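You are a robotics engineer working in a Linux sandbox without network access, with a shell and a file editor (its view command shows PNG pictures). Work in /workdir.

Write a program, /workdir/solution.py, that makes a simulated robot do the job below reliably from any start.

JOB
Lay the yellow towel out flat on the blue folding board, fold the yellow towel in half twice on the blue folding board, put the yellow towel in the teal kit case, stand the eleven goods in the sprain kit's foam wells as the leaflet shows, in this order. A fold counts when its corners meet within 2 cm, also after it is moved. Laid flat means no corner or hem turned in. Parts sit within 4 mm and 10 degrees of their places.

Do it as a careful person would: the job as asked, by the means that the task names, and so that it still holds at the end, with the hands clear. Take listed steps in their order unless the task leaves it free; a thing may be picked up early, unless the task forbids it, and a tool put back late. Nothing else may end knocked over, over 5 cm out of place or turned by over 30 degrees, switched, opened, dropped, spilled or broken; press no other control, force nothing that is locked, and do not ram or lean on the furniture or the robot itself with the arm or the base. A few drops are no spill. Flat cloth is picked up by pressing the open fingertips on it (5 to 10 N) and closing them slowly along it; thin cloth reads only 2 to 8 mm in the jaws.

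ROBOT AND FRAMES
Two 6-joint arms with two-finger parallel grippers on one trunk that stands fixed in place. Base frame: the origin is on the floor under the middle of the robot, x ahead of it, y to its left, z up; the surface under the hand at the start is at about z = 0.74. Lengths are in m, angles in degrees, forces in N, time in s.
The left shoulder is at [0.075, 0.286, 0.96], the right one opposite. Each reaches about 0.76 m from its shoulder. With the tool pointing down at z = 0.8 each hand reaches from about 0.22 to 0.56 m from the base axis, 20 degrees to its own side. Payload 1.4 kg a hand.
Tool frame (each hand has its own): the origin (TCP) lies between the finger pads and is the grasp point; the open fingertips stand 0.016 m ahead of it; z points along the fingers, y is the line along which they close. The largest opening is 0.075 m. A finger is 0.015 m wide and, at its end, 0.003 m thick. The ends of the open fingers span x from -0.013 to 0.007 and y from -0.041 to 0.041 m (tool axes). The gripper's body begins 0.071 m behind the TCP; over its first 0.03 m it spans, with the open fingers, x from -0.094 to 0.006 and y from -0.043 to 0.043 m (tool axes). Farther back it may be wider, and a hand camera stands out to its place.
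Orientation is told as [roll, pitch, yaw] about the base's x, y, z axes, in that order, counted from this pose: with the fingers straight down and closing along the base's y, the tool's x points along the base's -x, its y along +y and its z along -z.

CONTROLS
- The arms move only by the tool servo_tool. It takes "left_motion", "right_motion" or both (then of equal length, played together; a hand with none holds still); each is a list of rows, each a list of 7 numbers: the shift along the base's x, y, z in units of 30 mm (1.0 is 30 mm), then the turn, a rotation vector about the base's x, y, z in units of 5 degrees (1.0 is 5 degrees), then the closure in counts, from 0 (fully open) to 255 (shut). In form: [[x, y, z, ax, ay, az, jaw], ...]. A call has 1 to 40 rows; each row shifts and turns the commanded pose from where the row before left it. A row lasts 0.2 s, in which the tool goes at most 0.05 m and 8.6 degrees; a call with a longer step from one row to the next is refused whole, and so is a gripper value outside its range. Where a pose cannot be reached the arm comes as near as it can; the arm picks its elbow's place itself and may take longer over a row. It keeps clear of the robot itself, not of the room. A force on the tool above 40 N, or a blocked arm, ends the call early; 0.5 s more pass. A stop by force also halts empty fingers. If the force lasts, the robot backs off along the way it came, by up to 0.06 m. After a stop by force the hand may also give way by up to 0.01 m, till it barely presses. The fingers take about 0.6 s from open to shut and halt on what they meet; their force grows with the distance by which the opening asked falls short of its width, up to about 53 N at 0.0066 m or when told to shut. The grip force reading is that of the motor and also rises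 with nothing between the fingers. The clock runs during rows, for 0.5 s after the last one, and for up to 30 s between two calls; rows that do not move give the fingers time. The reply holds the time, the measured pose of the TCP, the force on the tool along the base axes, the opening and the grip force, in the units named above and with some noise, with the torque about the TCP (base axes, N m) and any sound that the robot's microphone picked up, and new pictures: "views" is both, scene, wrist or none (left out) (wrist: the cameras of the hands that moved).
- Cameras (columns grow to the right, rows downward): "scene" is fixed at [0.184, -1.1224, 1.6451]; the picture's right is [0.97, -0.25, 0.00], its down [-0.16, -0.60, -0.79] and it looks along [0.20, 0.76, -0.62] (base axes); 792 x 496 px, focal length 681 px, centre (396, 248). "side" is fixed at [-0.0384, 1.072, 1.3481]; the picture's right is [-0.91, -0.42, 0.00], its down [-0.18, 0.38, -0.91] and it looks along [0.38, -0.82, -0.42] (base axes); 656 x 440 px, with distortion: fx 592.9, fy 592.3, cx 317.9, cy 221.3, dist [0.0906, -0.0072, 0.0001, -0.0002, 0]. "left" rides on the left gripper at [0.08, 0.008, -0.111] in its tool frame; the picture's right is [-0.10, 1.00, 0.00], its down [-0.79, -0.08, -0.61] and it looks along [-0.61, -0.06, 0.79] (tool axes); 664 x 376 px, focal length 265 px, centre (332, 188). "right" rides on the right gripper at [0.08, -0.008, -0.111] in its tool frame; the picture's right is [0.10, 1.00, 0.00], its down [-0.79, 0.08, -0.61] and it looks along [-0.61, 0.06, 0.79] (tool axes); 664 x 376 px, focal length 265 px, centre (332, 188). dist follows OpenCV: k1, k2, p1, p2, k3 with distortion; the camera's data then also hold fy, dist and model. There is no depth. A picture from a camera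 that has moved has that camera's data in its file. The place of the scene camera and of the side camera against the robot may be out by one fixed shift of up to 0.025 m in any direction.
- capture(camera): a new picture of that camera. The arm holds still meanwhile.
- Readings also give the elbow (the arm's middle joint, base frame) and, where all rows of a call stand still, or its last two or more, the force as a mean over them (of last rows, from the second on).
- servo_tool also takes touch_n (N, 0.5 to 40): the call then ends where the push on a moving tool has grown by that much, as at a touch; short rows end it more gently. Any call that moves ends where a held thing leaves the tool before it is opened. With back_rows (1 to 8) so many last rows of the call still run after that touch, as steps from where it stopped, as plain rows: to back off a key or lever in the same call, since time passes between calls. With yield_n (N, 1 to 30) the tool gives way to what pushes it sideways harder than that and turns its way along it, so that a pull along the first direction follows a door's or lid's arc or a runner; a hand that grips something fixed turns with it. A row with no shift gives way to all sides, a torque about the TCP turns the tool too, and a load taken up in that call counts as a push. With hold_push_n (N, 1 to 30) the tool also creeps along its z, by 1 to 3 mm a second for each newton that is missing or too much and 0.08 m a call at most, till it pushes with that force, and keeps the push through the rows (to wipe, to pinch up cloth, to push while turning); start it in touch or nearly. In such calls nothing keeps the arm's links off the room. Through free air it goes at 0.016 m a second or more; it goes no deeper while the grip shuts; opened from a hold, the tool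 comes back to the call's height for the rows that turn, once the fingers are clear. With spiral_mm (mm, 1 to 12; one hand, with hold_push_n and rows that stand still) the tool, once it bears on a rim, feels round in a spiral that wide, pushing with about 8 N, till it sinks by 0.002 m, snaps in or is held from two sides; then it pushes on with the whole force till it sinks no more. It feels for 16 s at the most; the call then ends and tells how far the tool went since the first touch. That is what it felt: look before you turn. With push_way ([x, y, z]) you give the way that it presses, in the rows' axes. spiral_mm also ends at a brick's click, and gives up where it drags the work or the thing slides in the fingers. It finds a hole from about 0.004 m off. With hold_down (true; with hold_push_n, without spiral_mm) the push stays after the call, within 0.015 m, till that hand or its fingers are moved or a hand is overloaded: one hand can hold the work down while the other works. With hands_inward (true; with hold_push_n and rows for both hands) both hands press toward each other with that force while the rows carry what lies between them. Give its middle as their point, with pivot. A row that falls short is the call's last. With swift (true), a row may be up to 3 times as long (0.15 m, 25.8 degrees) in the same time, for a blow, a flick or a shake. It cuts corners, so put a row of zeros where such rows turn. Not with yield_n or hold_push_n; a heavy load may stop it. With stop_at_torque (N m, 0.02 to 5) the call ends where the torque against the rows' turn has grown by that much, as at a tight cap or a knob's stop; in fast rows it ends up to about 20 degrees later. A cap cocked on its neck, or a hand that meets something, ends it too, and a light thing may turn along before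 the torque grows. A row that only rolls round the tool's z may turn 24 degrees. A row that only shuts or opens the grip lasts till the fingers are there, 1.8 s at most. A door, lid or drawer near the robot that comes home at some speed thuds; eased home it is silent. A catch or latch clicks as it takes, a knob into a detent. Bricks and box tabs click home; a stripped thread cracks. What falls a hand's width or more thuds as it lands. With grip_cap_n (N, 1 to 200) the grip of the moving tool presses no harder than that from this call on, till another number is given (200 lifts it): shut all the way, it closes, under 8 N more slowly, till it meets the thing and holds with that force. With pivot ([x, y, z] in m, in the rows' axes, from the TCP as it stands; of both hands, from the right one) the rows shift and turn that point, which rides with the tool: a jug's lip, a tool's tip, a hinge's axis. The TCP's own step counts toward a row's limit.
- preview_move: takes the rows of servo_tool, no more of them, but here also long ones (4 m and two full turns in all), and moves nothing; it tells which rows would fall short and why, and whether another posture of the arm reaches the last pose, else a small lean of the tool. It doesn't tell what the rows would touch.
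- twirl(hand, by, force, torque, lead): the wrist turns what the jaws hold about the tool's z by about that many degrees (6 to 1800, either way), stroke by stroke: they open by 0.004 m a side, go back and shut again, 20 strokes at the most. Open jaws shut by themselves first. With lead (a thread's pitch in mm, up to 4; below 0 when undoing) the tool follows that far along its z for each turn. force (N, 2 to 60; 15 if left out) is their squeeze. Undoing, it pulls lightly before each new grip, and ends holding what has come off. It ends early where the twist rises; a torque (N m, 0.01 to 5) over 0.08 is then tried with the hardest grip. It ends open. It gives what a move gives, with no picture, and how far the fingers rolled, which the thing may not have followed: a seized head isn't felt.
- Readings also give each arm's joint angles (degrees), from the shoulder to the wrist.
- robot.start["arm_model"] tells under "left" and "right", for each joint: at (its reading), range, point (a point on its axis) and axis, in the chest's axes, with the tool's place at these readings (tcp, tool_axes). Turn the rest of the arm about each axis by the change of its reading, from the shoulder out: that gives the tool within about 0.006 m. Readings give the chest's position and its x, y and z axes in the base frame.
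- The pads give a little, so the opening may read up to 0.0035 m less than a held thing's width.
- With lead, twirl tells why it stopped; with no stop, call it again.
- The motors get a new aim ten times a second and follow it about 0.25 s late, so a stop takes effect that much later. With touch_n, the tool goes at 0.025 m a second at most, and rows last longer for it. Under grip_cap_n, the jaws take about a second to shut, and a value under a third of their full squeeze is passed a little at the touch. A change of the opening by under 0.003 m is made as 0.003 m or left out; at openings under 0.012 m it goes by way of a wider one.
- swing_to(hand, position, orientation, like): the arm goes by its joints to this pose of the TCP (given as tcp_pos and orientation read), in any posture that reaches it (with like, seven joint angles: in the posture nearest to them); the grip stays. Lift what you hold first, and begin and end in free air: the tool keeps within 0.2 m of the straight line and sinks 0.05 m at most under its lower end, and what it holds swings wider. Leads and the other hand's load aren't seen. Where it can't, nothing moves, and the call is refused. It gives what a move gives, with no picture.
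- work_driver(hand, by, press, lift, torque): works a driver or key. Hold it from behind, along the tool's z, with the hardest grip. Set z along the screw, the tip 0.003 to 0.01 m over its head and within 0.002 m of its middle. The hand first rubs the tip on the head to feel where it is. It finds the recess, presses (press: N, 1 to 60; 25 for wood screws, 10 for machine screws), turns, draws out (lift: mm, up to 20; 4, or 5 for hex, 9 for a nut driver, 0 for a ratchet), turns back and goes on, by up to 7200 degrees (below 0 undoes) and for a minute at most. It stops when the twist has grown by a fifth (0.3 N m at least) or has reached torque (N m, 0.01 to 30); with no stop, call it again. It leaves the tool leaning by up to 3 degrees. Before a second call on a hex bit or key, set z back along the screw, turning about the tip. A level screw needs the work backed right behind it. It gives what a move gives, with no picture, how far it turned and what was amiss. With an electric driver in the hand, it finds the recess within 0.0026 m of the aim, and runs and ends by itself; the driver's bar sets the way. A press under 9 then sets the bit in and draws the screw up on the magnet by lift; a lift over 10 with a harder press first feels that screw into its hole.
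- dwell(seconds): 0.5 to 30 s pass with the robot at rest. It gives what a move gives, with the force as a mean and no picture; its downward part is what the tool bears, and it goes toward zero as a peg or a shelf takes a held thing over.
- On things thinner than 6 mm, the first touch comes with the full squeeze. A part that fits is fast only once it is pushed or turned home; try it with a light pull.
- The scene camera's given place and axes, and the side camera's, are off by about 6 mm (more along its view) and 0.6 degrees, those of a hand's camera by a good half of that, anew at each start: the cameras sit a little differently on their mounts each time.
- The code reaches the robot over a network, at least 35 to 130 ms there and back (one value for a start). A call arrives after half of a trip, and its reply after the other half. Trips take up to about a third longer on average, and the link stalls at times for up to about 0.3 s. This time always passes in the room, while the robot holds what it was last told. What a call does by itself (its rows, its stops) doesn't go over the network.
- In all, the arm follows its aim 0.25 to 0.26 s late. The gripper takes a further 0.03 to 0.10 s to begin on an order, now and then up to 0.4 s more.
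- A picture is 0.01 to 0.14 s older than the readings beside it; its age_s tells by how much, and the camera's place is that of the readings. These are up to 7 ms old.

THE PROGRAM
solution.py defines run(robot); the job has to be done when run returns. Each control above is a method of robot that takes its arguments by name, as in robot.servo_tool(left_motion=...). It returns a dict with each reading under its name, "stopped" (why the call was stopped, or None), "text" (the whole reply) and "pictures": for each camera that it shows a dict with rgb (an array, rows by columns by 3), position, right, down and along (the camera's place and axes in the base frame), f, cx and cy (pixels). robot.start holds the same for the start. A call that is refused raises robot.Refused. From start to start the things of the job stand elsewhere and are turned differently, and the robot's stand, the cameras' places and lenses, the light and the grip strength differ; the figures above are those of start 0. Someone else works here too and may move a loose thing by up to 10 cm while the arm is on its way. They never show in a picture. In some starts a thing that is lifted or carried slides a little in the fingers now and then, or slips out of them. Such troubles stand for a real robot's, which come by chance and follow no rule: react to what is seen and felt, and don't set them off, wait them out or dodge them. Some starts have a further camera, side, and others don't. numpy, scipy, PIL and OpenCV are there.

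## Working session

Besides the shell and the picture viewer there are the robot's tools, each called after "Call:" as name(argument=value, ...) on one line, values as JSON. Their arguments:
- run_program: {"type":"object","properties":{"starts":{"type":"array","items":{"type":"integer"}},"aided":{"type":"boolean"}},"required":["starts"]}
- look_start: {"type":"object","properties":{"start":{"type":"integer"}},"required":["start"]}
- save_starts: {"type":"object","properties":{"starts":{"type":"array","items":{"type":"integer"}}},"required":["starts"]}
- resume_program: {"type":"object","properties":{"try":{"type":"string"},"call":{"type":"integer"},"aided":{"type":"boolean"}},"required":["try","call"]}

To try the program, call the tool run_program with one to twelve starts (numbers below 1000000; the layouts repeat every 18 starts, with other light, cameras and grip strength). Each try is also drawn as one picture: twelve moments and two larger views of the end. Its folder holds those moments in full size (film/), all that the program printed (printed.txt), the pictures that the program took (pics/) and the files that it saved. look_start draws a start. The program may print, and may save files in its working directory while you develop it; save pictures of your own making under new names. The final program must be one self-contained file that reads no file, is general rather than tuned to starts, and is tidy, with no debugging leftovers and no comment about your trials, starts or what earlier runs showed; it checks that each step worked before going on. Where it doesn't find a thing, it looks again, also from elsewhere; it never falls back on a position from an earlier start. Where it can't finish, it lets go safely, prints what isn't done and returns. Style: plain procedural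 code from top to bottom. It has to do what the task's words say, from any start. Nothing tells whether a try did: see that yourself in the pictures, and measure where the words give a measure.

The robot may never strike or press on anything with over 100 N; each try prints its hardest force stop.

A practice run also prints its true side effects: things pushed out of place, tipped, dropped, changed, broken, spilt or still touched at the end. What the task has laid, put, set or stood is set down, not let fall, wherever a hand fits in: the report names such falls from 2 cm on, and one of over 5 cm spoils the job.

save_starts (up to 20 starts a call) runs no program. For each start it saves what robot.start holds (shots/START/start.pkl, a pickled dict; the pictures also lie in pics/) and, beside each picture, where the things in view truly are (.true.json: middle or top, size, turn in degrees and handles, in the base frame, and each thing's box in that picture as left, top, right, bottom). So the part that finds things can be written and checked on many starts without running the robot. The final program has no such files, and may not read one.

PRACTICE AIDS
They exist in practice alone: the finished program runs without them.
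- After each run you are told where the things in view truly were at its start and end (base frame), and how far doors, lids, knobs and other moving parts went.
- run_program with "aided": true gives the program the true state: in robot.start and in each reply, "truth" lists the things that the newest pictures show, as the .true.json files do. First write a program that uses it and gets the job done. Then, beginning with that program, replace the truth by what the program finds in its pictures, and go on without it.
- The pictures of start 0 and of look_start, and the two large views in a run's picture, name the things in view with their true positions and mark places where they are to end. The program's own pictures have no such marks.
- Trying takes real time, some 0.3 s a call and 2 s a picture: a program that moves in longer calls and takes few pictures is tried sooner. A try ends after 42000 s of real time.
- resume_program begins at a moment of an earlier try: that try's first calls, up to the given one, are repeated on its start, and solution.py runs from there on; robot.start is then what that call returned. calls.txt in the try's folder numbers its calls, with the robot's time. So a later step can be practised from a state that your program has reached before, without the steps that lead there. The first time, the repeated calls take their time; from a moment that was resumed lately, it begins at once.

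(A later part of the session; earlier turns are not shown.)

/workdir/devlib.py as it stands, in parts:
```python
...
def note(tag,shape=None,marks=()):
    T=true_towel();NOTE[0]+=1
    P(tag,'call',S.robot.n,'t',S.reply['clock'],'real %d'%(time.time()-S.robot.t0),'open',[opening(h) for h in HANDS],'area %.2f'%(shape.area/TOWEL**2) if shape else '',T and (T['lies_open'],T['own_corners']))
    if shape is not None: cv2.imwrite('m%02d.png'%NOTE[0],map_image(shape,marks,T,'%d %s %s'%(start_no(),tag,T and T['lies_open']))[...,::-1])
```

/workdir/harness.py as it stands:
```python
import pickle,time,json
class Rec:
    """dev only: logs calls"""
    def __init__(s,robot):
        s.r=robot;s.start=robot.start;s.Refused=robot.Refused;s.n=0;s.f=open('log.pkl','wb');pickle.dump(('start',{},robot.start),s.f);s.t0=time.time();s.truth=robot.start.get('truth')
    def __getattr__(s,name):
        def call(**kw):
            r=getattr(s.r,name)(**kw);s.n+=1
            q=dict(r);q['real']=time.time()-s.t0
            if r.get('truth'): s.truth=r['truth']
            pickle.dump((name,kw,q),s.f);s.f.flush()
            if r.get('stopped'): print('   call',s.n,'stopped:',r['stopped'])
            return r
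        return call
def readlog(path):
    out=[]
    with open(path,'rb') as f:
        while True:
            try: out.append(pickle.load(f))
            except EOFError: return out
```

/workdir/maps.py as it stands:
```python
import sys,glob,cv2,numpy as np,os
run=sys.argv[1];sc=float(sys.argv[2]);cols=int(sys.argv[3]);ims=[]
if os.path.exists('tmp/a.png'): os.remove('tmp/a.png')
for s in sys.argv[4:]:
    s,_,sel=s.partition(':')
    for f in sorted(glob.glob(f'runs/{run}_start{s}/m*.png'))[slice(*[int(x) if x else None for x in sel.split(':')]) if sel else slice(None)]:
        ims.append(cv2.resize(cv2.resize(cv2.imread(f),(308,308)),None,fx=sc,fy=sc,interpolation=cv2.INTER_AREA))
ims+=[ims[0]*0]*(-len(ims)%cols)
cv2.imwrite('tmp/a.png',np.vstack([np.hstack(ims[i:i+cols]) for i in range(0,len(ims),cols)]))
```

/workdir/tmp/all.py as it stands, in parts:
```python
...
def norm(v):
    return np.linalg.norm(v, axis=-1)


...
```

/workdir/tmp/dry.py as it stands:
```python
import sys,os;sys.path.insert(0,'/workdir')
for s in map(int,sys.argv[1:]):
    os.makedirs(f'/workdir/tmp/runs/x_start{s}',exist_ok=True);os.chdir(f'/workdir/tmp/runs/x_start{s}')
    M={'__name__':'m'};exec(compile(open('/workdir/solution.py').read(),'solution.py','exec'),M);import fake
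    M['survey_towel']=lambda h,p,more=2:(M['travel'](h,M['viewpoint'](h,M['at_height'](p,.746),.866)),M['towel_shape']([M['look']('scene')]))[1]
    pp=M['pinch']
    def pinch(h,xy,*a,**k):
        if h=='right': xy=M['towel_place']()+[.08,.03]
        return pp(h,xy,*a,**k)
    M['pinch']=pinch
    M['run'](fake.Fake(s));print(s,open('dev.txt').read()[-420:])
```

View /workdir/tmp/a.png

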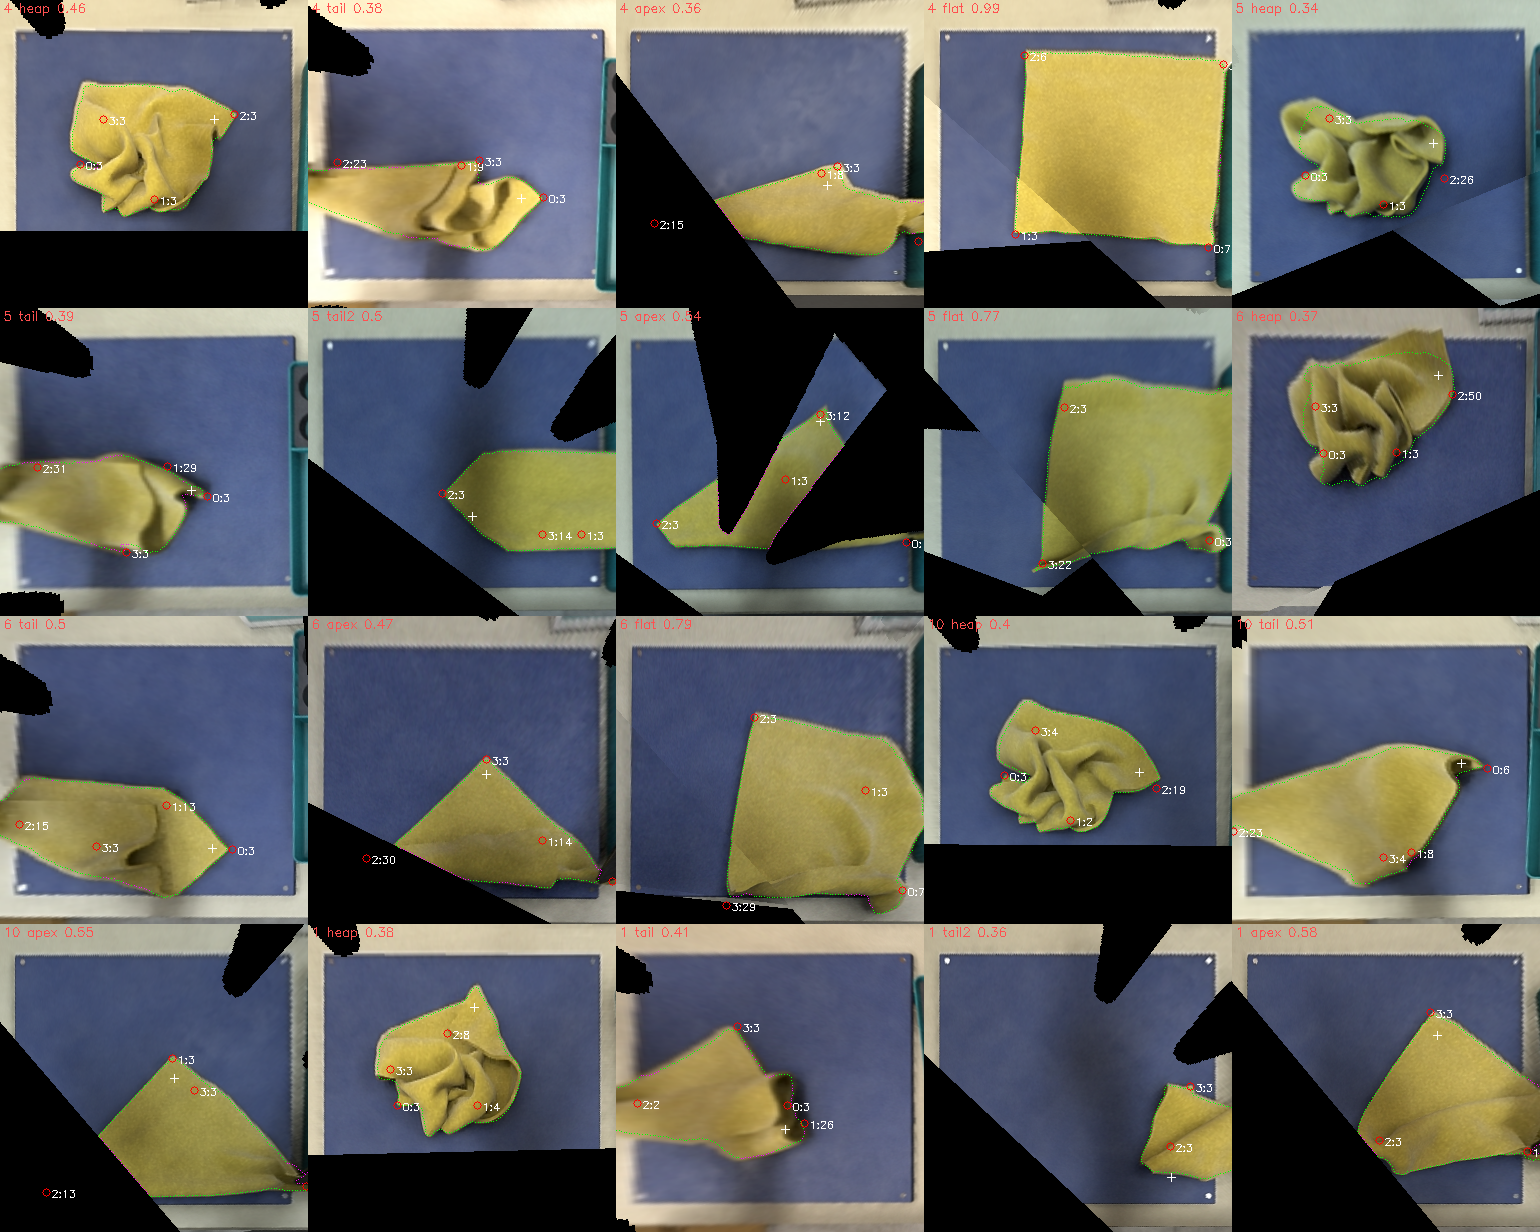

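```bash
cd /workdir
cat > calls.py <<'E'
import sys;sys.path.insert(0,'/workdir')
from harness import *
import numpy as np
np.set_printoptions(precision=3,suppress=True,linewidth=200)
L=readlog(f'runs/{sys.argv[1]}/log.pkl')
for i,(n,kw,r) in enumerate(L):
    if int(sys.argv[2])<=i<=int(sys.argv[3]):
        if 'clock' not in r: print(i,n,kw);continue
        hs=[h for h in('left','right') if h+'_motion' in kw or kw.get('hand')==h]
        print(i,'t%.1f'%r['clock'],*[f"{h[0]}{len(kw.get(h+'_motion',[]))} {np.array(r[h+'_tcp_pos'])} w{r[h+'_gripper_width']*1000:.1f} F{r[h+'_force']}" for h in hs],[k for k in kw if 'motion' not in k] or '',(r['stopped'] or '')[:60])
E
python3 calls.py 005_start10 26 30; python3 calls.py 005_start0 15 19; python3 calls.py 005_start2 5 10;python3 calls.py 005_start9 24 25; python3 calls.py 005_start4 27 36
python3 - <<'E'
import sys;sys.path.insert(0,'/workdir')
from harness import *
import numpy as np,glob
M=[]
for d in glob.glob('/workdir/runs/005_start*'):
    m=np.zeros(6)
    for n,kw,r in readlog(d+'/log.pkl'):
        for t in r.get('truth') or []:
            if 'towel' in t['name']:
                c=np.array(t['own_corners']);m=np.maximum(m,[np.linalg.norm(c[a]-c[b]) for a,b in((0,1),(2,3),(1,2),(3,0),(0,2),(1,3))])
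    print(d[-7:],m.round(3))
E
```

```text
26 t71.7 l15 [0.457 0.324 0.838] w34.9 F[-6.1, 2.1, 0.4]  
27 t73.2 l5 [0.456 0.322 0.782] w34.9 F[0.6, 0.7, 1.9]  
28 t74.5 l4 [0.456 0.32  0.766] w34.9 F[-0.1, 0.3, 3.3]  
29 t83.1 l13 [0.458 0.317 0.765] w0.0 F[-2.1, 1.0, 8.9] ['hold_push_n', 'push_way'] 
30 t84.9 l4 [0.452 0.318 0.788] w0.0 F[0.1, 0.2, 0.3]  stopped in row 4 (left hand): the held thing left the tool; 
15 t40.6 r12 [0.456 0.118 0.835] w45.0 F[-7.4, -6.4, 0.0]  
16 t42.4 r6 [0.453 0.116 0.769] w45.0 F[0.0, 0.5, 1.7]  
17 t43.6 r3 [0.455 0.119 0.763] w45.0 F[-4.9, -5.7, 3.4]  
18 t47.5 r13 [0.464 0.133 0.759] w14.3 F[-0.5, -1.7, 1.5] ['hold_push_n', 'push_way'] stopped in row 10 (right hand): the held thing left the tool
19 t48.9 r4 [0.46  0.129 0.781] w7.2 F[-0.3, -0.6, -3.3]  
5 capture {'camera': 'left'}
6 t11.9 l7 [0.484 0.242 0.841] w30.1 F[-6.8, 0.3, 0.3]  
7 t13.6 l5 [0.485 0.242 0.783] w30.1 F[0.0, -0.9, 3.3]  
8 t15.2 l4 [0.485 0.242 0.771] w30.1 F[-1.0, 0.0, 2.9]  
9 t19.9 l13 [0.494 0.242 0.766] w0.0 F[-3.1, -0.9, 9.2] ['hold_push_n', 'push_way'] 
10 t21.3 l4 [0.48  0.244 0.781] w0.0 F[0.9, 0.4, -3.0]  
24 t66.0 l12 [0.303 0.334 1.007] w40.3 F[4.3, 1.1, 1.1]  
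25 t69.8 r35 [0.334 0.28  1.06 ] w8.1 F[0.8, 0.2, -0.1]  stopped in row 13 (right hand): the arm was blocked; the com
27 t72.6 l4 [0.357 0.161 0.77 ] w35.4 F[0.0, -0.1, 4.5]  
28 t77.1 l13 [0.36  0.165 0.767] w2.3 F[-1.3, 0.7, 9.7] ['hold_push_n', 'push_way'] 
29 t78.7 l5 [0.358 0.166 0.792] w2.3 F[0.6, 0.6, -2.8]  
30 capture {'camera': 'scene'}
31 t87.3 l40 [0.293 0.277 0.791] w2.3 F[4.0, 2.1, -1.5] r40 [0.293 0.082 0.785] w4.6 F[3.9, 4.7, -1.8]  
32 t88.1 l1 [0.293 0.277 0.79 ] w2.3 F[3.6, 1.5, -1.5] r1 [0.292 0.083 0.785] w4.6 F[2.9, 5.5, -1.9]  
33 capture {'camera': 'scene'}
34 t89.9 l6 [0.289 0.278 0.771] w2.3 F[-1.5, 0.8, 7.9] r6 [0.291 0.083 0.776] w4.6 F[0.2, -1.1, 3.2]  
35 t101.0 l4 [0.291 0.277 0.771] w40.3 F[-1.3, -0.2, 9.6] r4 [0.291 0.083 0.773] w40.4 F[-0.2, 0.3, 3.8]  
36 t103.4 l9 [0.286 0.282 0.85 ] w40.4 F[-0.2, -2.2, -4.1] r9 [0.287 0.079 0.852] w40.6 F[0.6, 0.2, -3.1]  
_start4 [0.29  0.299 0.268 0.276 0.399 0.403]
_start1 [0.12  0.21  0.254 0.272 0.288 0.258]
_start7 [0.117 0.26  0.265 0.093 0.327 0.13 ]
_start9 [0.231 0.296 0.163 0.17  0.322 0.152]
_start6 [0.162 0.286 0.266 0.266 0.371 0.272]
_start8 [0.269 0.275 0.248 0.262 0.39  0.152]
_start5 [0.213 0.296 0.263 0.253 0.377 0.371]
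_start3 [0.125 0.269 0.259 0.116 0.347 0.153]
start11 [0.22  0.241 0.268 0.204 0.389 0.128]
_start2 [0.122 0.191 0.134 0.076 0.229 0.132]
start10 [0.281 0.27  0.277 0.225 0.394 0.145]
_start0 [0.246 0.28  0.201 0.123 0.325 0.164]
```

```bash
cd /workdir && ls -la . src tmp | head -100 && wc src/*.py
```

```text
.:
total 80
drwxr-xr-x  9 agent agent 4096 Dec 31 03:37 .
drwxr-xr-x 22 root  root  4096 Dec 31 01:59 ..
drwxr-xr-x  2 agent agent 4096 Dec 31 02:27 __pycache__
-rw-r--r--  1 agent agent  634 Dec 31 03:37 calls.py
-rw-r--r--  1 agent agent 1747 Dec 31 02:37 dev.py
-rw-r--r--  1 agent agent 1645 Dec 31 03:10 devlib.py
-rw-r--r--  1 agent agent 1035 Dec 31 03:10 fake.py
-rw-r--r--  1 agent agent  812 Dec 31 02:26 harness.py
-rw-r--r--  1 agent agent  304 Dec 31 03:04 lib.py
-rw-r--r--  1 agent agent  595 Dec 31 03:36 maps.py
drwxr-xr-x  2 agent agent 4096 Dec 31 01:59 pics
drwxr-xr-x 23 agent agent 4096 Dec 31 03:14 runs
drwxr-xr-x 20 agent agent 4096 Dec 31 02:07 shots
-rw-r--r--  1 agent agent 2501 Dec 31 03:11 solution.py
drwxr-xr-x  2 agent agent 4096 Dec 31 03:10 src
drwxr-xr-x  3 agent agent 4096 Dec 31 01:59 start0
-rw-r--r--  1 agent agent  745 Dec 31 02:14 tile.py
drwxr-xr-x  3 agent agent 4096 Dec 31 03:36 tmp
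-rw-r--r--  1 agent agent  776 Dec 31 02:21 viz.py

src:
total 56
drwxr-xr-x 2 agent agent  4096 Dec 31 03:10 .
drwxr-xr-x 9 agent agent  4096 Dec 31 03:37 ..
-rw-r--r-- 1 agent agent  8100 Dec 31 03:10 a_core.py
-rw-r--r-- 1 agent agent 20251 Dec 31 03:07 b_sight.py
-rw-r--r-- 1 agent agent 10438 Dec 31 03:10 c_move.py
-rw-r--r-- 1 agent agent  6437 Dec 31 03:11 e_towel.py

tmp:
total 145852
drwxr-xr-x 3 agent agent      4096 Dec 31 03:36 .
drwxr-xr-x 9 agent agent      4096 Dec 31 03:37 ..
-rw-r--r-- 1 agent agent   2018100 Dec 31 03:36 a.png
-rw-r--r-- 1 agent agent     45226 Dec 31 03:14 all.py
-rw-r--r-- 1 agent agent    926144 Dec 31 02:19 b.png
-rw-r--r-- 1 agent agent       786 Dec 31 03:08 b1.py
-rw-r--r-- 1 agent agent       665 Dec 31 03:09 b2.py
-rw-r--r-- 1 agent agent 134465222 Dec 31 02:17 cal1.pkl
-rw-r--r-- 1 agent agent      6745 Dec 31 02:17 cal1.py
-rw-r--r-- 1 agent agent      1826 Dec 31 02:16 cal2.py
-rw-r--r-- 1 agent agent    774122 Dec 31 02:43 cal3.pkl
-rw-r--r-- 1 agent agent      2052 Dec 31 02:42 cal3.py
-rw-r--r-- 1 agent agent    812276 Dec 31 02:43 cal4.pkl
-rw-r--r-- 1 agent agent      1364 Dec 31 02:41 cal4.py
-rw-r--r-- 1 agent agent       770 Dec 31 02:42 cal5.py
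-rw-r--r-- 1 agent agent      2332 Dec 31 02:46 cal6.py
-rw-r--r-- 1 agent agent      1271 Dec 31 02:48 cal7.py
-rw-r--r-- 1 agent agent      1181 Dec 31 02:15 col.py
-rw-r--r-- 1 agent agent       654 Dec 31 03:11 dry.py
-rw-r--r-- 1 agent agent       922 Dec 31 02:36 fr1.py
-rw-r--r-- 1 agent agent      1003 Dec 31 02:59 fr2.py
-rw-r--r-- 1 agent agent      1550 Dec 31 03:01 fr3.py
-rw-r--r-- 1 agent agent       915 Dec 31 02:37 fr4.py
-rw-r--r-- 1 agent agent       462 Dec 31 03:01 g1.py
-rw-r--r-- 1 agent agent       699 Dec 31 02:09 kin0.py
-rw-r--r-- 1 agent agent      1221 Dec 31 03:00 mt1.py
-rw-r--r-- 1 agent agent       639 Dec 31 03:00 mt2.py
-rw-r--r-- 1 agent agent       769 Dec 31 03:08 r2.py
-rw-r--r-- 1 agent agent      1442 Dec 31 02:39 reach1.py
-rw-r--r-- 1 agent agent       772 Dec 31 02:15 rect.py
drwxr-xr-x 8 agent agent      4096 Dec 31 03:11 runs
-rw-r--r-- 1 agent agent   3442002 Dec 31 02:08 sc0.png
-rw-r--r-- 1 agent agent   3404507 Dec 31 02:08 sc1.png
-rw-r--r-- 1 agent agent   3309820 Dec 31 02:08 sc2.png
-rw-r--r-- 1 agent agent       835 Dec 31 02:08 stats.py
-rw-r--r-- 1 agent agent       865 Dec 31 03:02 t1.py
-rw-r--r-- 1 agent agent      1015 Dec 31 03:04 t2.py
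-rw-r--r-- 1 agent agent      2402 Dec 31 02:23 t3.py
-rw-r--r-- 1 agent agent      1707 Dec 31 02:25 t4.py
-rw-r--r-- 1 agent agent      1226 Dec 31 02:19 tips.py
  249  1072  8100 src/a_core.py
  398  2574 20251 src/b_sight.py
  215  1393 10438 src/c_move.py
  149   765  6437 src/e_towel.py
 1011  5804 45226 total
```

```bash
cd /workdir && cat src/a_core.py
```

```text
"""Flatten and fold the towel, put it in the sprain kit's case, and stand the goods in their wells.

Lengths are in metres and angles in radians. A pose is a pair (position, rotation matrix) in the base frame.
"""
from types import SimpleNamespace

import cv2
import numpy as np
from scipy import ndimage
from scipy.optimize import least_squares
from scipy.spatial.transform import Rotation

DEG = np.pi / 180
UP = np.array([0.0, 0.0, 1.0])
HANDS = ("left", "right")
SIDE = {"left": 1, "right": -1}
OTHER = {"left": "right", "right": "left"}

# The arms and their hands.
SHOULDER_UP = 0.0409
SHOULDER = np.array([0.02, 0.0, 0.0])
UPPER_ARM = np.array([0.0, 0.0, 0.264])
FOREARM = np.array([0.245, 0.0, 0.06])
WRIST = np.array([0.074, 0.0, 0.0])
HAND = np.array([0.1663, 0.0, -0.044])
STRAIGHT = -np.arctan2(FOREARM[0], FOREARM[2])
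TOOL_AXES = np.array([[0.0, 0.0, 1.0], [0.0, 1.0, 0.0], [-1.0, 0.0, 0.0]])
POINTING_DOWN = np.diag([-1.0, 1.0, -1.0])
FINGERTIPS = np.array([0.004, 0.0, 0.016])
OPEN = 0.075
JOINT_FRICTION = np.array([0.3, 1.7, 1.05, 1.35, 1.05, 1.15]) * DEG
BEAM_MIDDLE, BEAM_HALF = np.array([0.04, 0.0, 0.82]), np.array([0.122, 0.435, 0.034])
HOME = np.array([0, 15, 0, 72, 0, 0]) * DEG

# The table, the board and the case. The case's x runs from the towel's bay to the foam.
TABLE_Z = 0.74
BOARD_HALF, BOARD_Z = np.array([0.1883, 0.2083]), 0.746
CASE_HALF, RIM_Z, FOAM_Z, FLOOR_Z = np.array([0.168, 0.110]), 0.763, 0.7575, 0.744
BAY_MIDDLE, BAY_HALF = np.array([-0.0625, 0.0]), np.array([0.102, 0.106])
WELL_PLAY = 0.001

# Half the width (and half the depth, for the box) and the height of each kind of goods.
GOODS = {
    "bandage": (0.021, 0.050),
    "jar": (0.0195, 0.041),
    "can": (0.0175, 0.090),
    "roll": (0.021, 0.025),
    "box": (0.011, 0.055),
    "vial": (0.008, 0.052),
}
BOX_HALF = np.array([0.020, 0.011])

# The leaflet's plan, in its order: which kind goes where in the case.
WELLS = [
    ("bandage", (0.135, 0.0795)), ("bandage", (0.135, 0.0265)),
    ("jar", (0.135, -0.0787)), ("can", (0.135, -0.0265)),
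    ("roll", (0.076, 0.0795)), ("roll", (0.076, 0.0265)),
    ("box", (0.076, -0.0177)),
    ("vial", (0.0911, -0.0568)), ("vial", (0.0911, -0.0878)),
    ("vial", (0.0611, -0.0568)), ("vial", (0.0611, -0.0878)),
]

S = SimpleNamespace()


class Stuck(Exception):
    """A step cannot be finished."""


# ---------------------------------------------------------------------------------------------- geometry

def rotation(axis, angle):
    """Rotation matrices about the x, y or z axis."""
    i, j = (axis + 1) % 3, (axis + 2) % 3
    m = np.zeros(np.shape(angle) + (3, 3))
    m[..., axis, axis] = 1
    m[..., i, i] = m[..., j, j] = np.cos(angle)
    m[..., j, i] = np.sin(angle)
    m[..., i, j] = -m[..., j, i]
    return m


def rot_x(a):
    return rotation(0, a)


def rot_y(a):
    return rotation(1, a)


def rot_z(a):
    return rotation(2, a)


def turned(axes, v):
    return (axes @ np.asarray(v, float)[..., None])[..., 0]


def stack(*parts):
    return np.stack(np.broadcast_arrays(*parts), -1)


def combinations(*options):
    return [grid.ravel() for grid in np.meshgrid(*options, indexing="ij")]


def turn_of(vector):
    return cv2.Rodrigues(np.asarray(vector, float))[0]


def vector_of(turn):
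    return Rotation.from_matrix(turn).as_rotvec()


def wrap(a, period=2 * np.pi):
    return (a + period / 2) % period - period / 2


def norm(v):
    return np.linalg.norm(v, axis=-1)


def unit(v):
    return v / (norm(v)[..., None] + 1e-12)


def heading_of(v):
    return np.arctan2(v[..., 1], v[..., 0])


def direction(a):
    return np.stack([np.cos(a), np.sin(a)], -1)


def at_height(xy, z):
    xy = np.asarray(xy, float)[..., :2]
    return np.concatenate([xy, np.broadcast_to(z, xy.shape[:-1])[..., None]], -1)


def from_frame(frame, xy):
    """Points given in a level frame (x, y, yaw), in the base frame."""
    return np.asarray(xy)[..., :2] @ rot_z(frame[2])[:2, :2].T + frame[:2]


def to_frame(frame, xy):
    return (np.asarray(xy)[..., :2] - frame[:2]) @ rot_z(frame[2])[:2, :2]


def outside_box(xy, half):
    """Signed distance from a centred rectangle or box."""
    d = np.abs(xy) - half
    return norm(np.maximum(d, 0)) + np.minimum(d.max(-1), 0)


def attitude(heading, tilt):
    """Tool axes that close on a level line across `heading`, the fingers leaning that way by `tilt`."""
    return rot_z(heading) @ rot_y(-tilt) @ POINTING_DOWN


def blend(a, b, share):
    return a[0] + (b[0] - a[0]) * share, turn_of(vector_of(b[1] @ a[1].T) * share) @ a[1]


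# -------------------------------------------------------------------------------------------- kinematics

def arm_points(hand, q):
    """The elbow, the two wrist joints and the TCP, with the tool's axes, for one set of joint angles or many."""
    swing, pitches = rot_z(q[..., 0]), np.cumsum(q[..., 1:4], -1)
    upper, fore, wrist = (swing @ rot_y(pitches[..., i]) for i in range(3))
    tool = wrist @ rot_z(q[..., 4]) @ rot_x(q[..., 5])
    elbow = S.base[hand] + swing @ SHOULDER + upper @ UPPER_ARM
    joint = elbow + fore @ FOREARM
    centre = joint + wrist @ WRIST
    return elbow, joint, centre, centre + tool @ HAND, tool @ TOOL_AXES


def forward(hand, q):
    return arm_points(hand, q)[3:]


def inverse(hand, pose):
    """The joint angles for one pose or many; the elbow comes out straight where it is too far."""
    tool = pose[1] @ TOOL_AXES.T
    centre = pose[0] - S.base[hand] - tool @ HAND
    swing = heading_of(centre)
    m = rot_z(-swing) @ tool
    pitch, yaw = np.arctan2(-m[..., 2, 0], m[..., 0, 0]), np.arcsin(np.clip(m[..., 1, 0], -1, 1))
    roll = np.arctan2(-m[..., 1, 2], m[..., 1, 1])
    out = norm(centre[..., :2]) - SHOULDER[0] - WRIST[0] * np.cos(pitch)
    up = centre[..., 2] + WRIST[0] * np.sin(pitch)
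    a, b = norm(UPPER_ARM), norm(FOREARM)
    bend = np.arccos(np.clip((out ** 2 + up ** 2 - a ** 2 - b ** 2) / (2 * a * b), -1, 1))
    shoulder = np.arctan2(out, up) - np.arctan2(b * np.sin(bend), a + b * np.cos(bend))
    elbow = bend + STRAIGHT
    return stack(swing, shoulder, elbow, pitch - shoulder - elbow, yaw, roll)


def jacobian(hand, q):
    places = forward(hand, q + np.vstack([np.zeros(6), 1e-6 * np.eye(6)]))[0]
    return (places[1:] - places[0]).T / 1e-6


def joints_for(hand, pose):
    """The motor angles that put the real tool at a pose."""
    part = S.x[PART[hand]]
    q = inverse(hand, (pose[0] - part[SHIFT], pose[1]))
    return q - joint_errors(part, q, S.play[hand]) - S.slack[hand]


def room_of(hand, q):
    """How far the joints stay from their ends and the elbow from being stretched."""
    low, high = S.limits[hand]
    return np.minimum(np.minimum(q - low, high - q).min(-1), 0.5 * (q[..., 2] - STRAIGHT - 20 * DEG))


def tool_pose(hand):
    return real_pose(hand, S.x[PART[hand]], S.q[hand], S.play[hand], S.slack[hand])


def bearing(hand, xy):
    return heading_of(np.asarray(xy)[..., :2] - S.base[hand][:2])


def opening(hand):
    return S.reply[hand + "_gripper_width"]


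def read_pose(reply, hand):
    turn = Rotation.from_euler("xyz", reply[hand + "_orientation"], degrees=True).as_matrix()
    return np.array(reply[hand + "_tcp_pos"]), turn @ POINTING_DOWN


def take_readings(reply):
    S.reply = reply
    S.q = {hand: inverse(hand, read_pose(reply, hand)) for hand in HANDS}


def set_up(robot):
    S.__dict__.clear()
    S.robot, S.base, S.limits, S.play, S.jaw, S.aim, S.friction, S.doubt = robot, {}, {}, {}, {}, {}, {}, {}
    for hand in HANDS:
        model = robot.start["arm_model"][hand]
        S.base[hand] = np.round(robot.start["chest position"], 3) + model["point"][0] + SHOULDER_UP * UP
        ends = (np.delete(model["range"], 2, 0).T - [0, 0, 90, 0, 90, 0]) * DEG
        S.limits[hand] = np.sort(ends * [-SIDE[hand], 1, 1, 1, SIDE[hand], -SIDE[hand]], 0)
        S.play[hand], S.jaw[hand], S.aim[hand] = np.zeros(6), OPEN, read_pose(robot.start, hand)
        S.friction[hand] = JOINT_FRICTION.copy()
        S.doubt[hand] = np.eye(2) * (0.2 * JOINT_FRICTION[:, None, None]) ** 2
    take_readings(robot.start)
```

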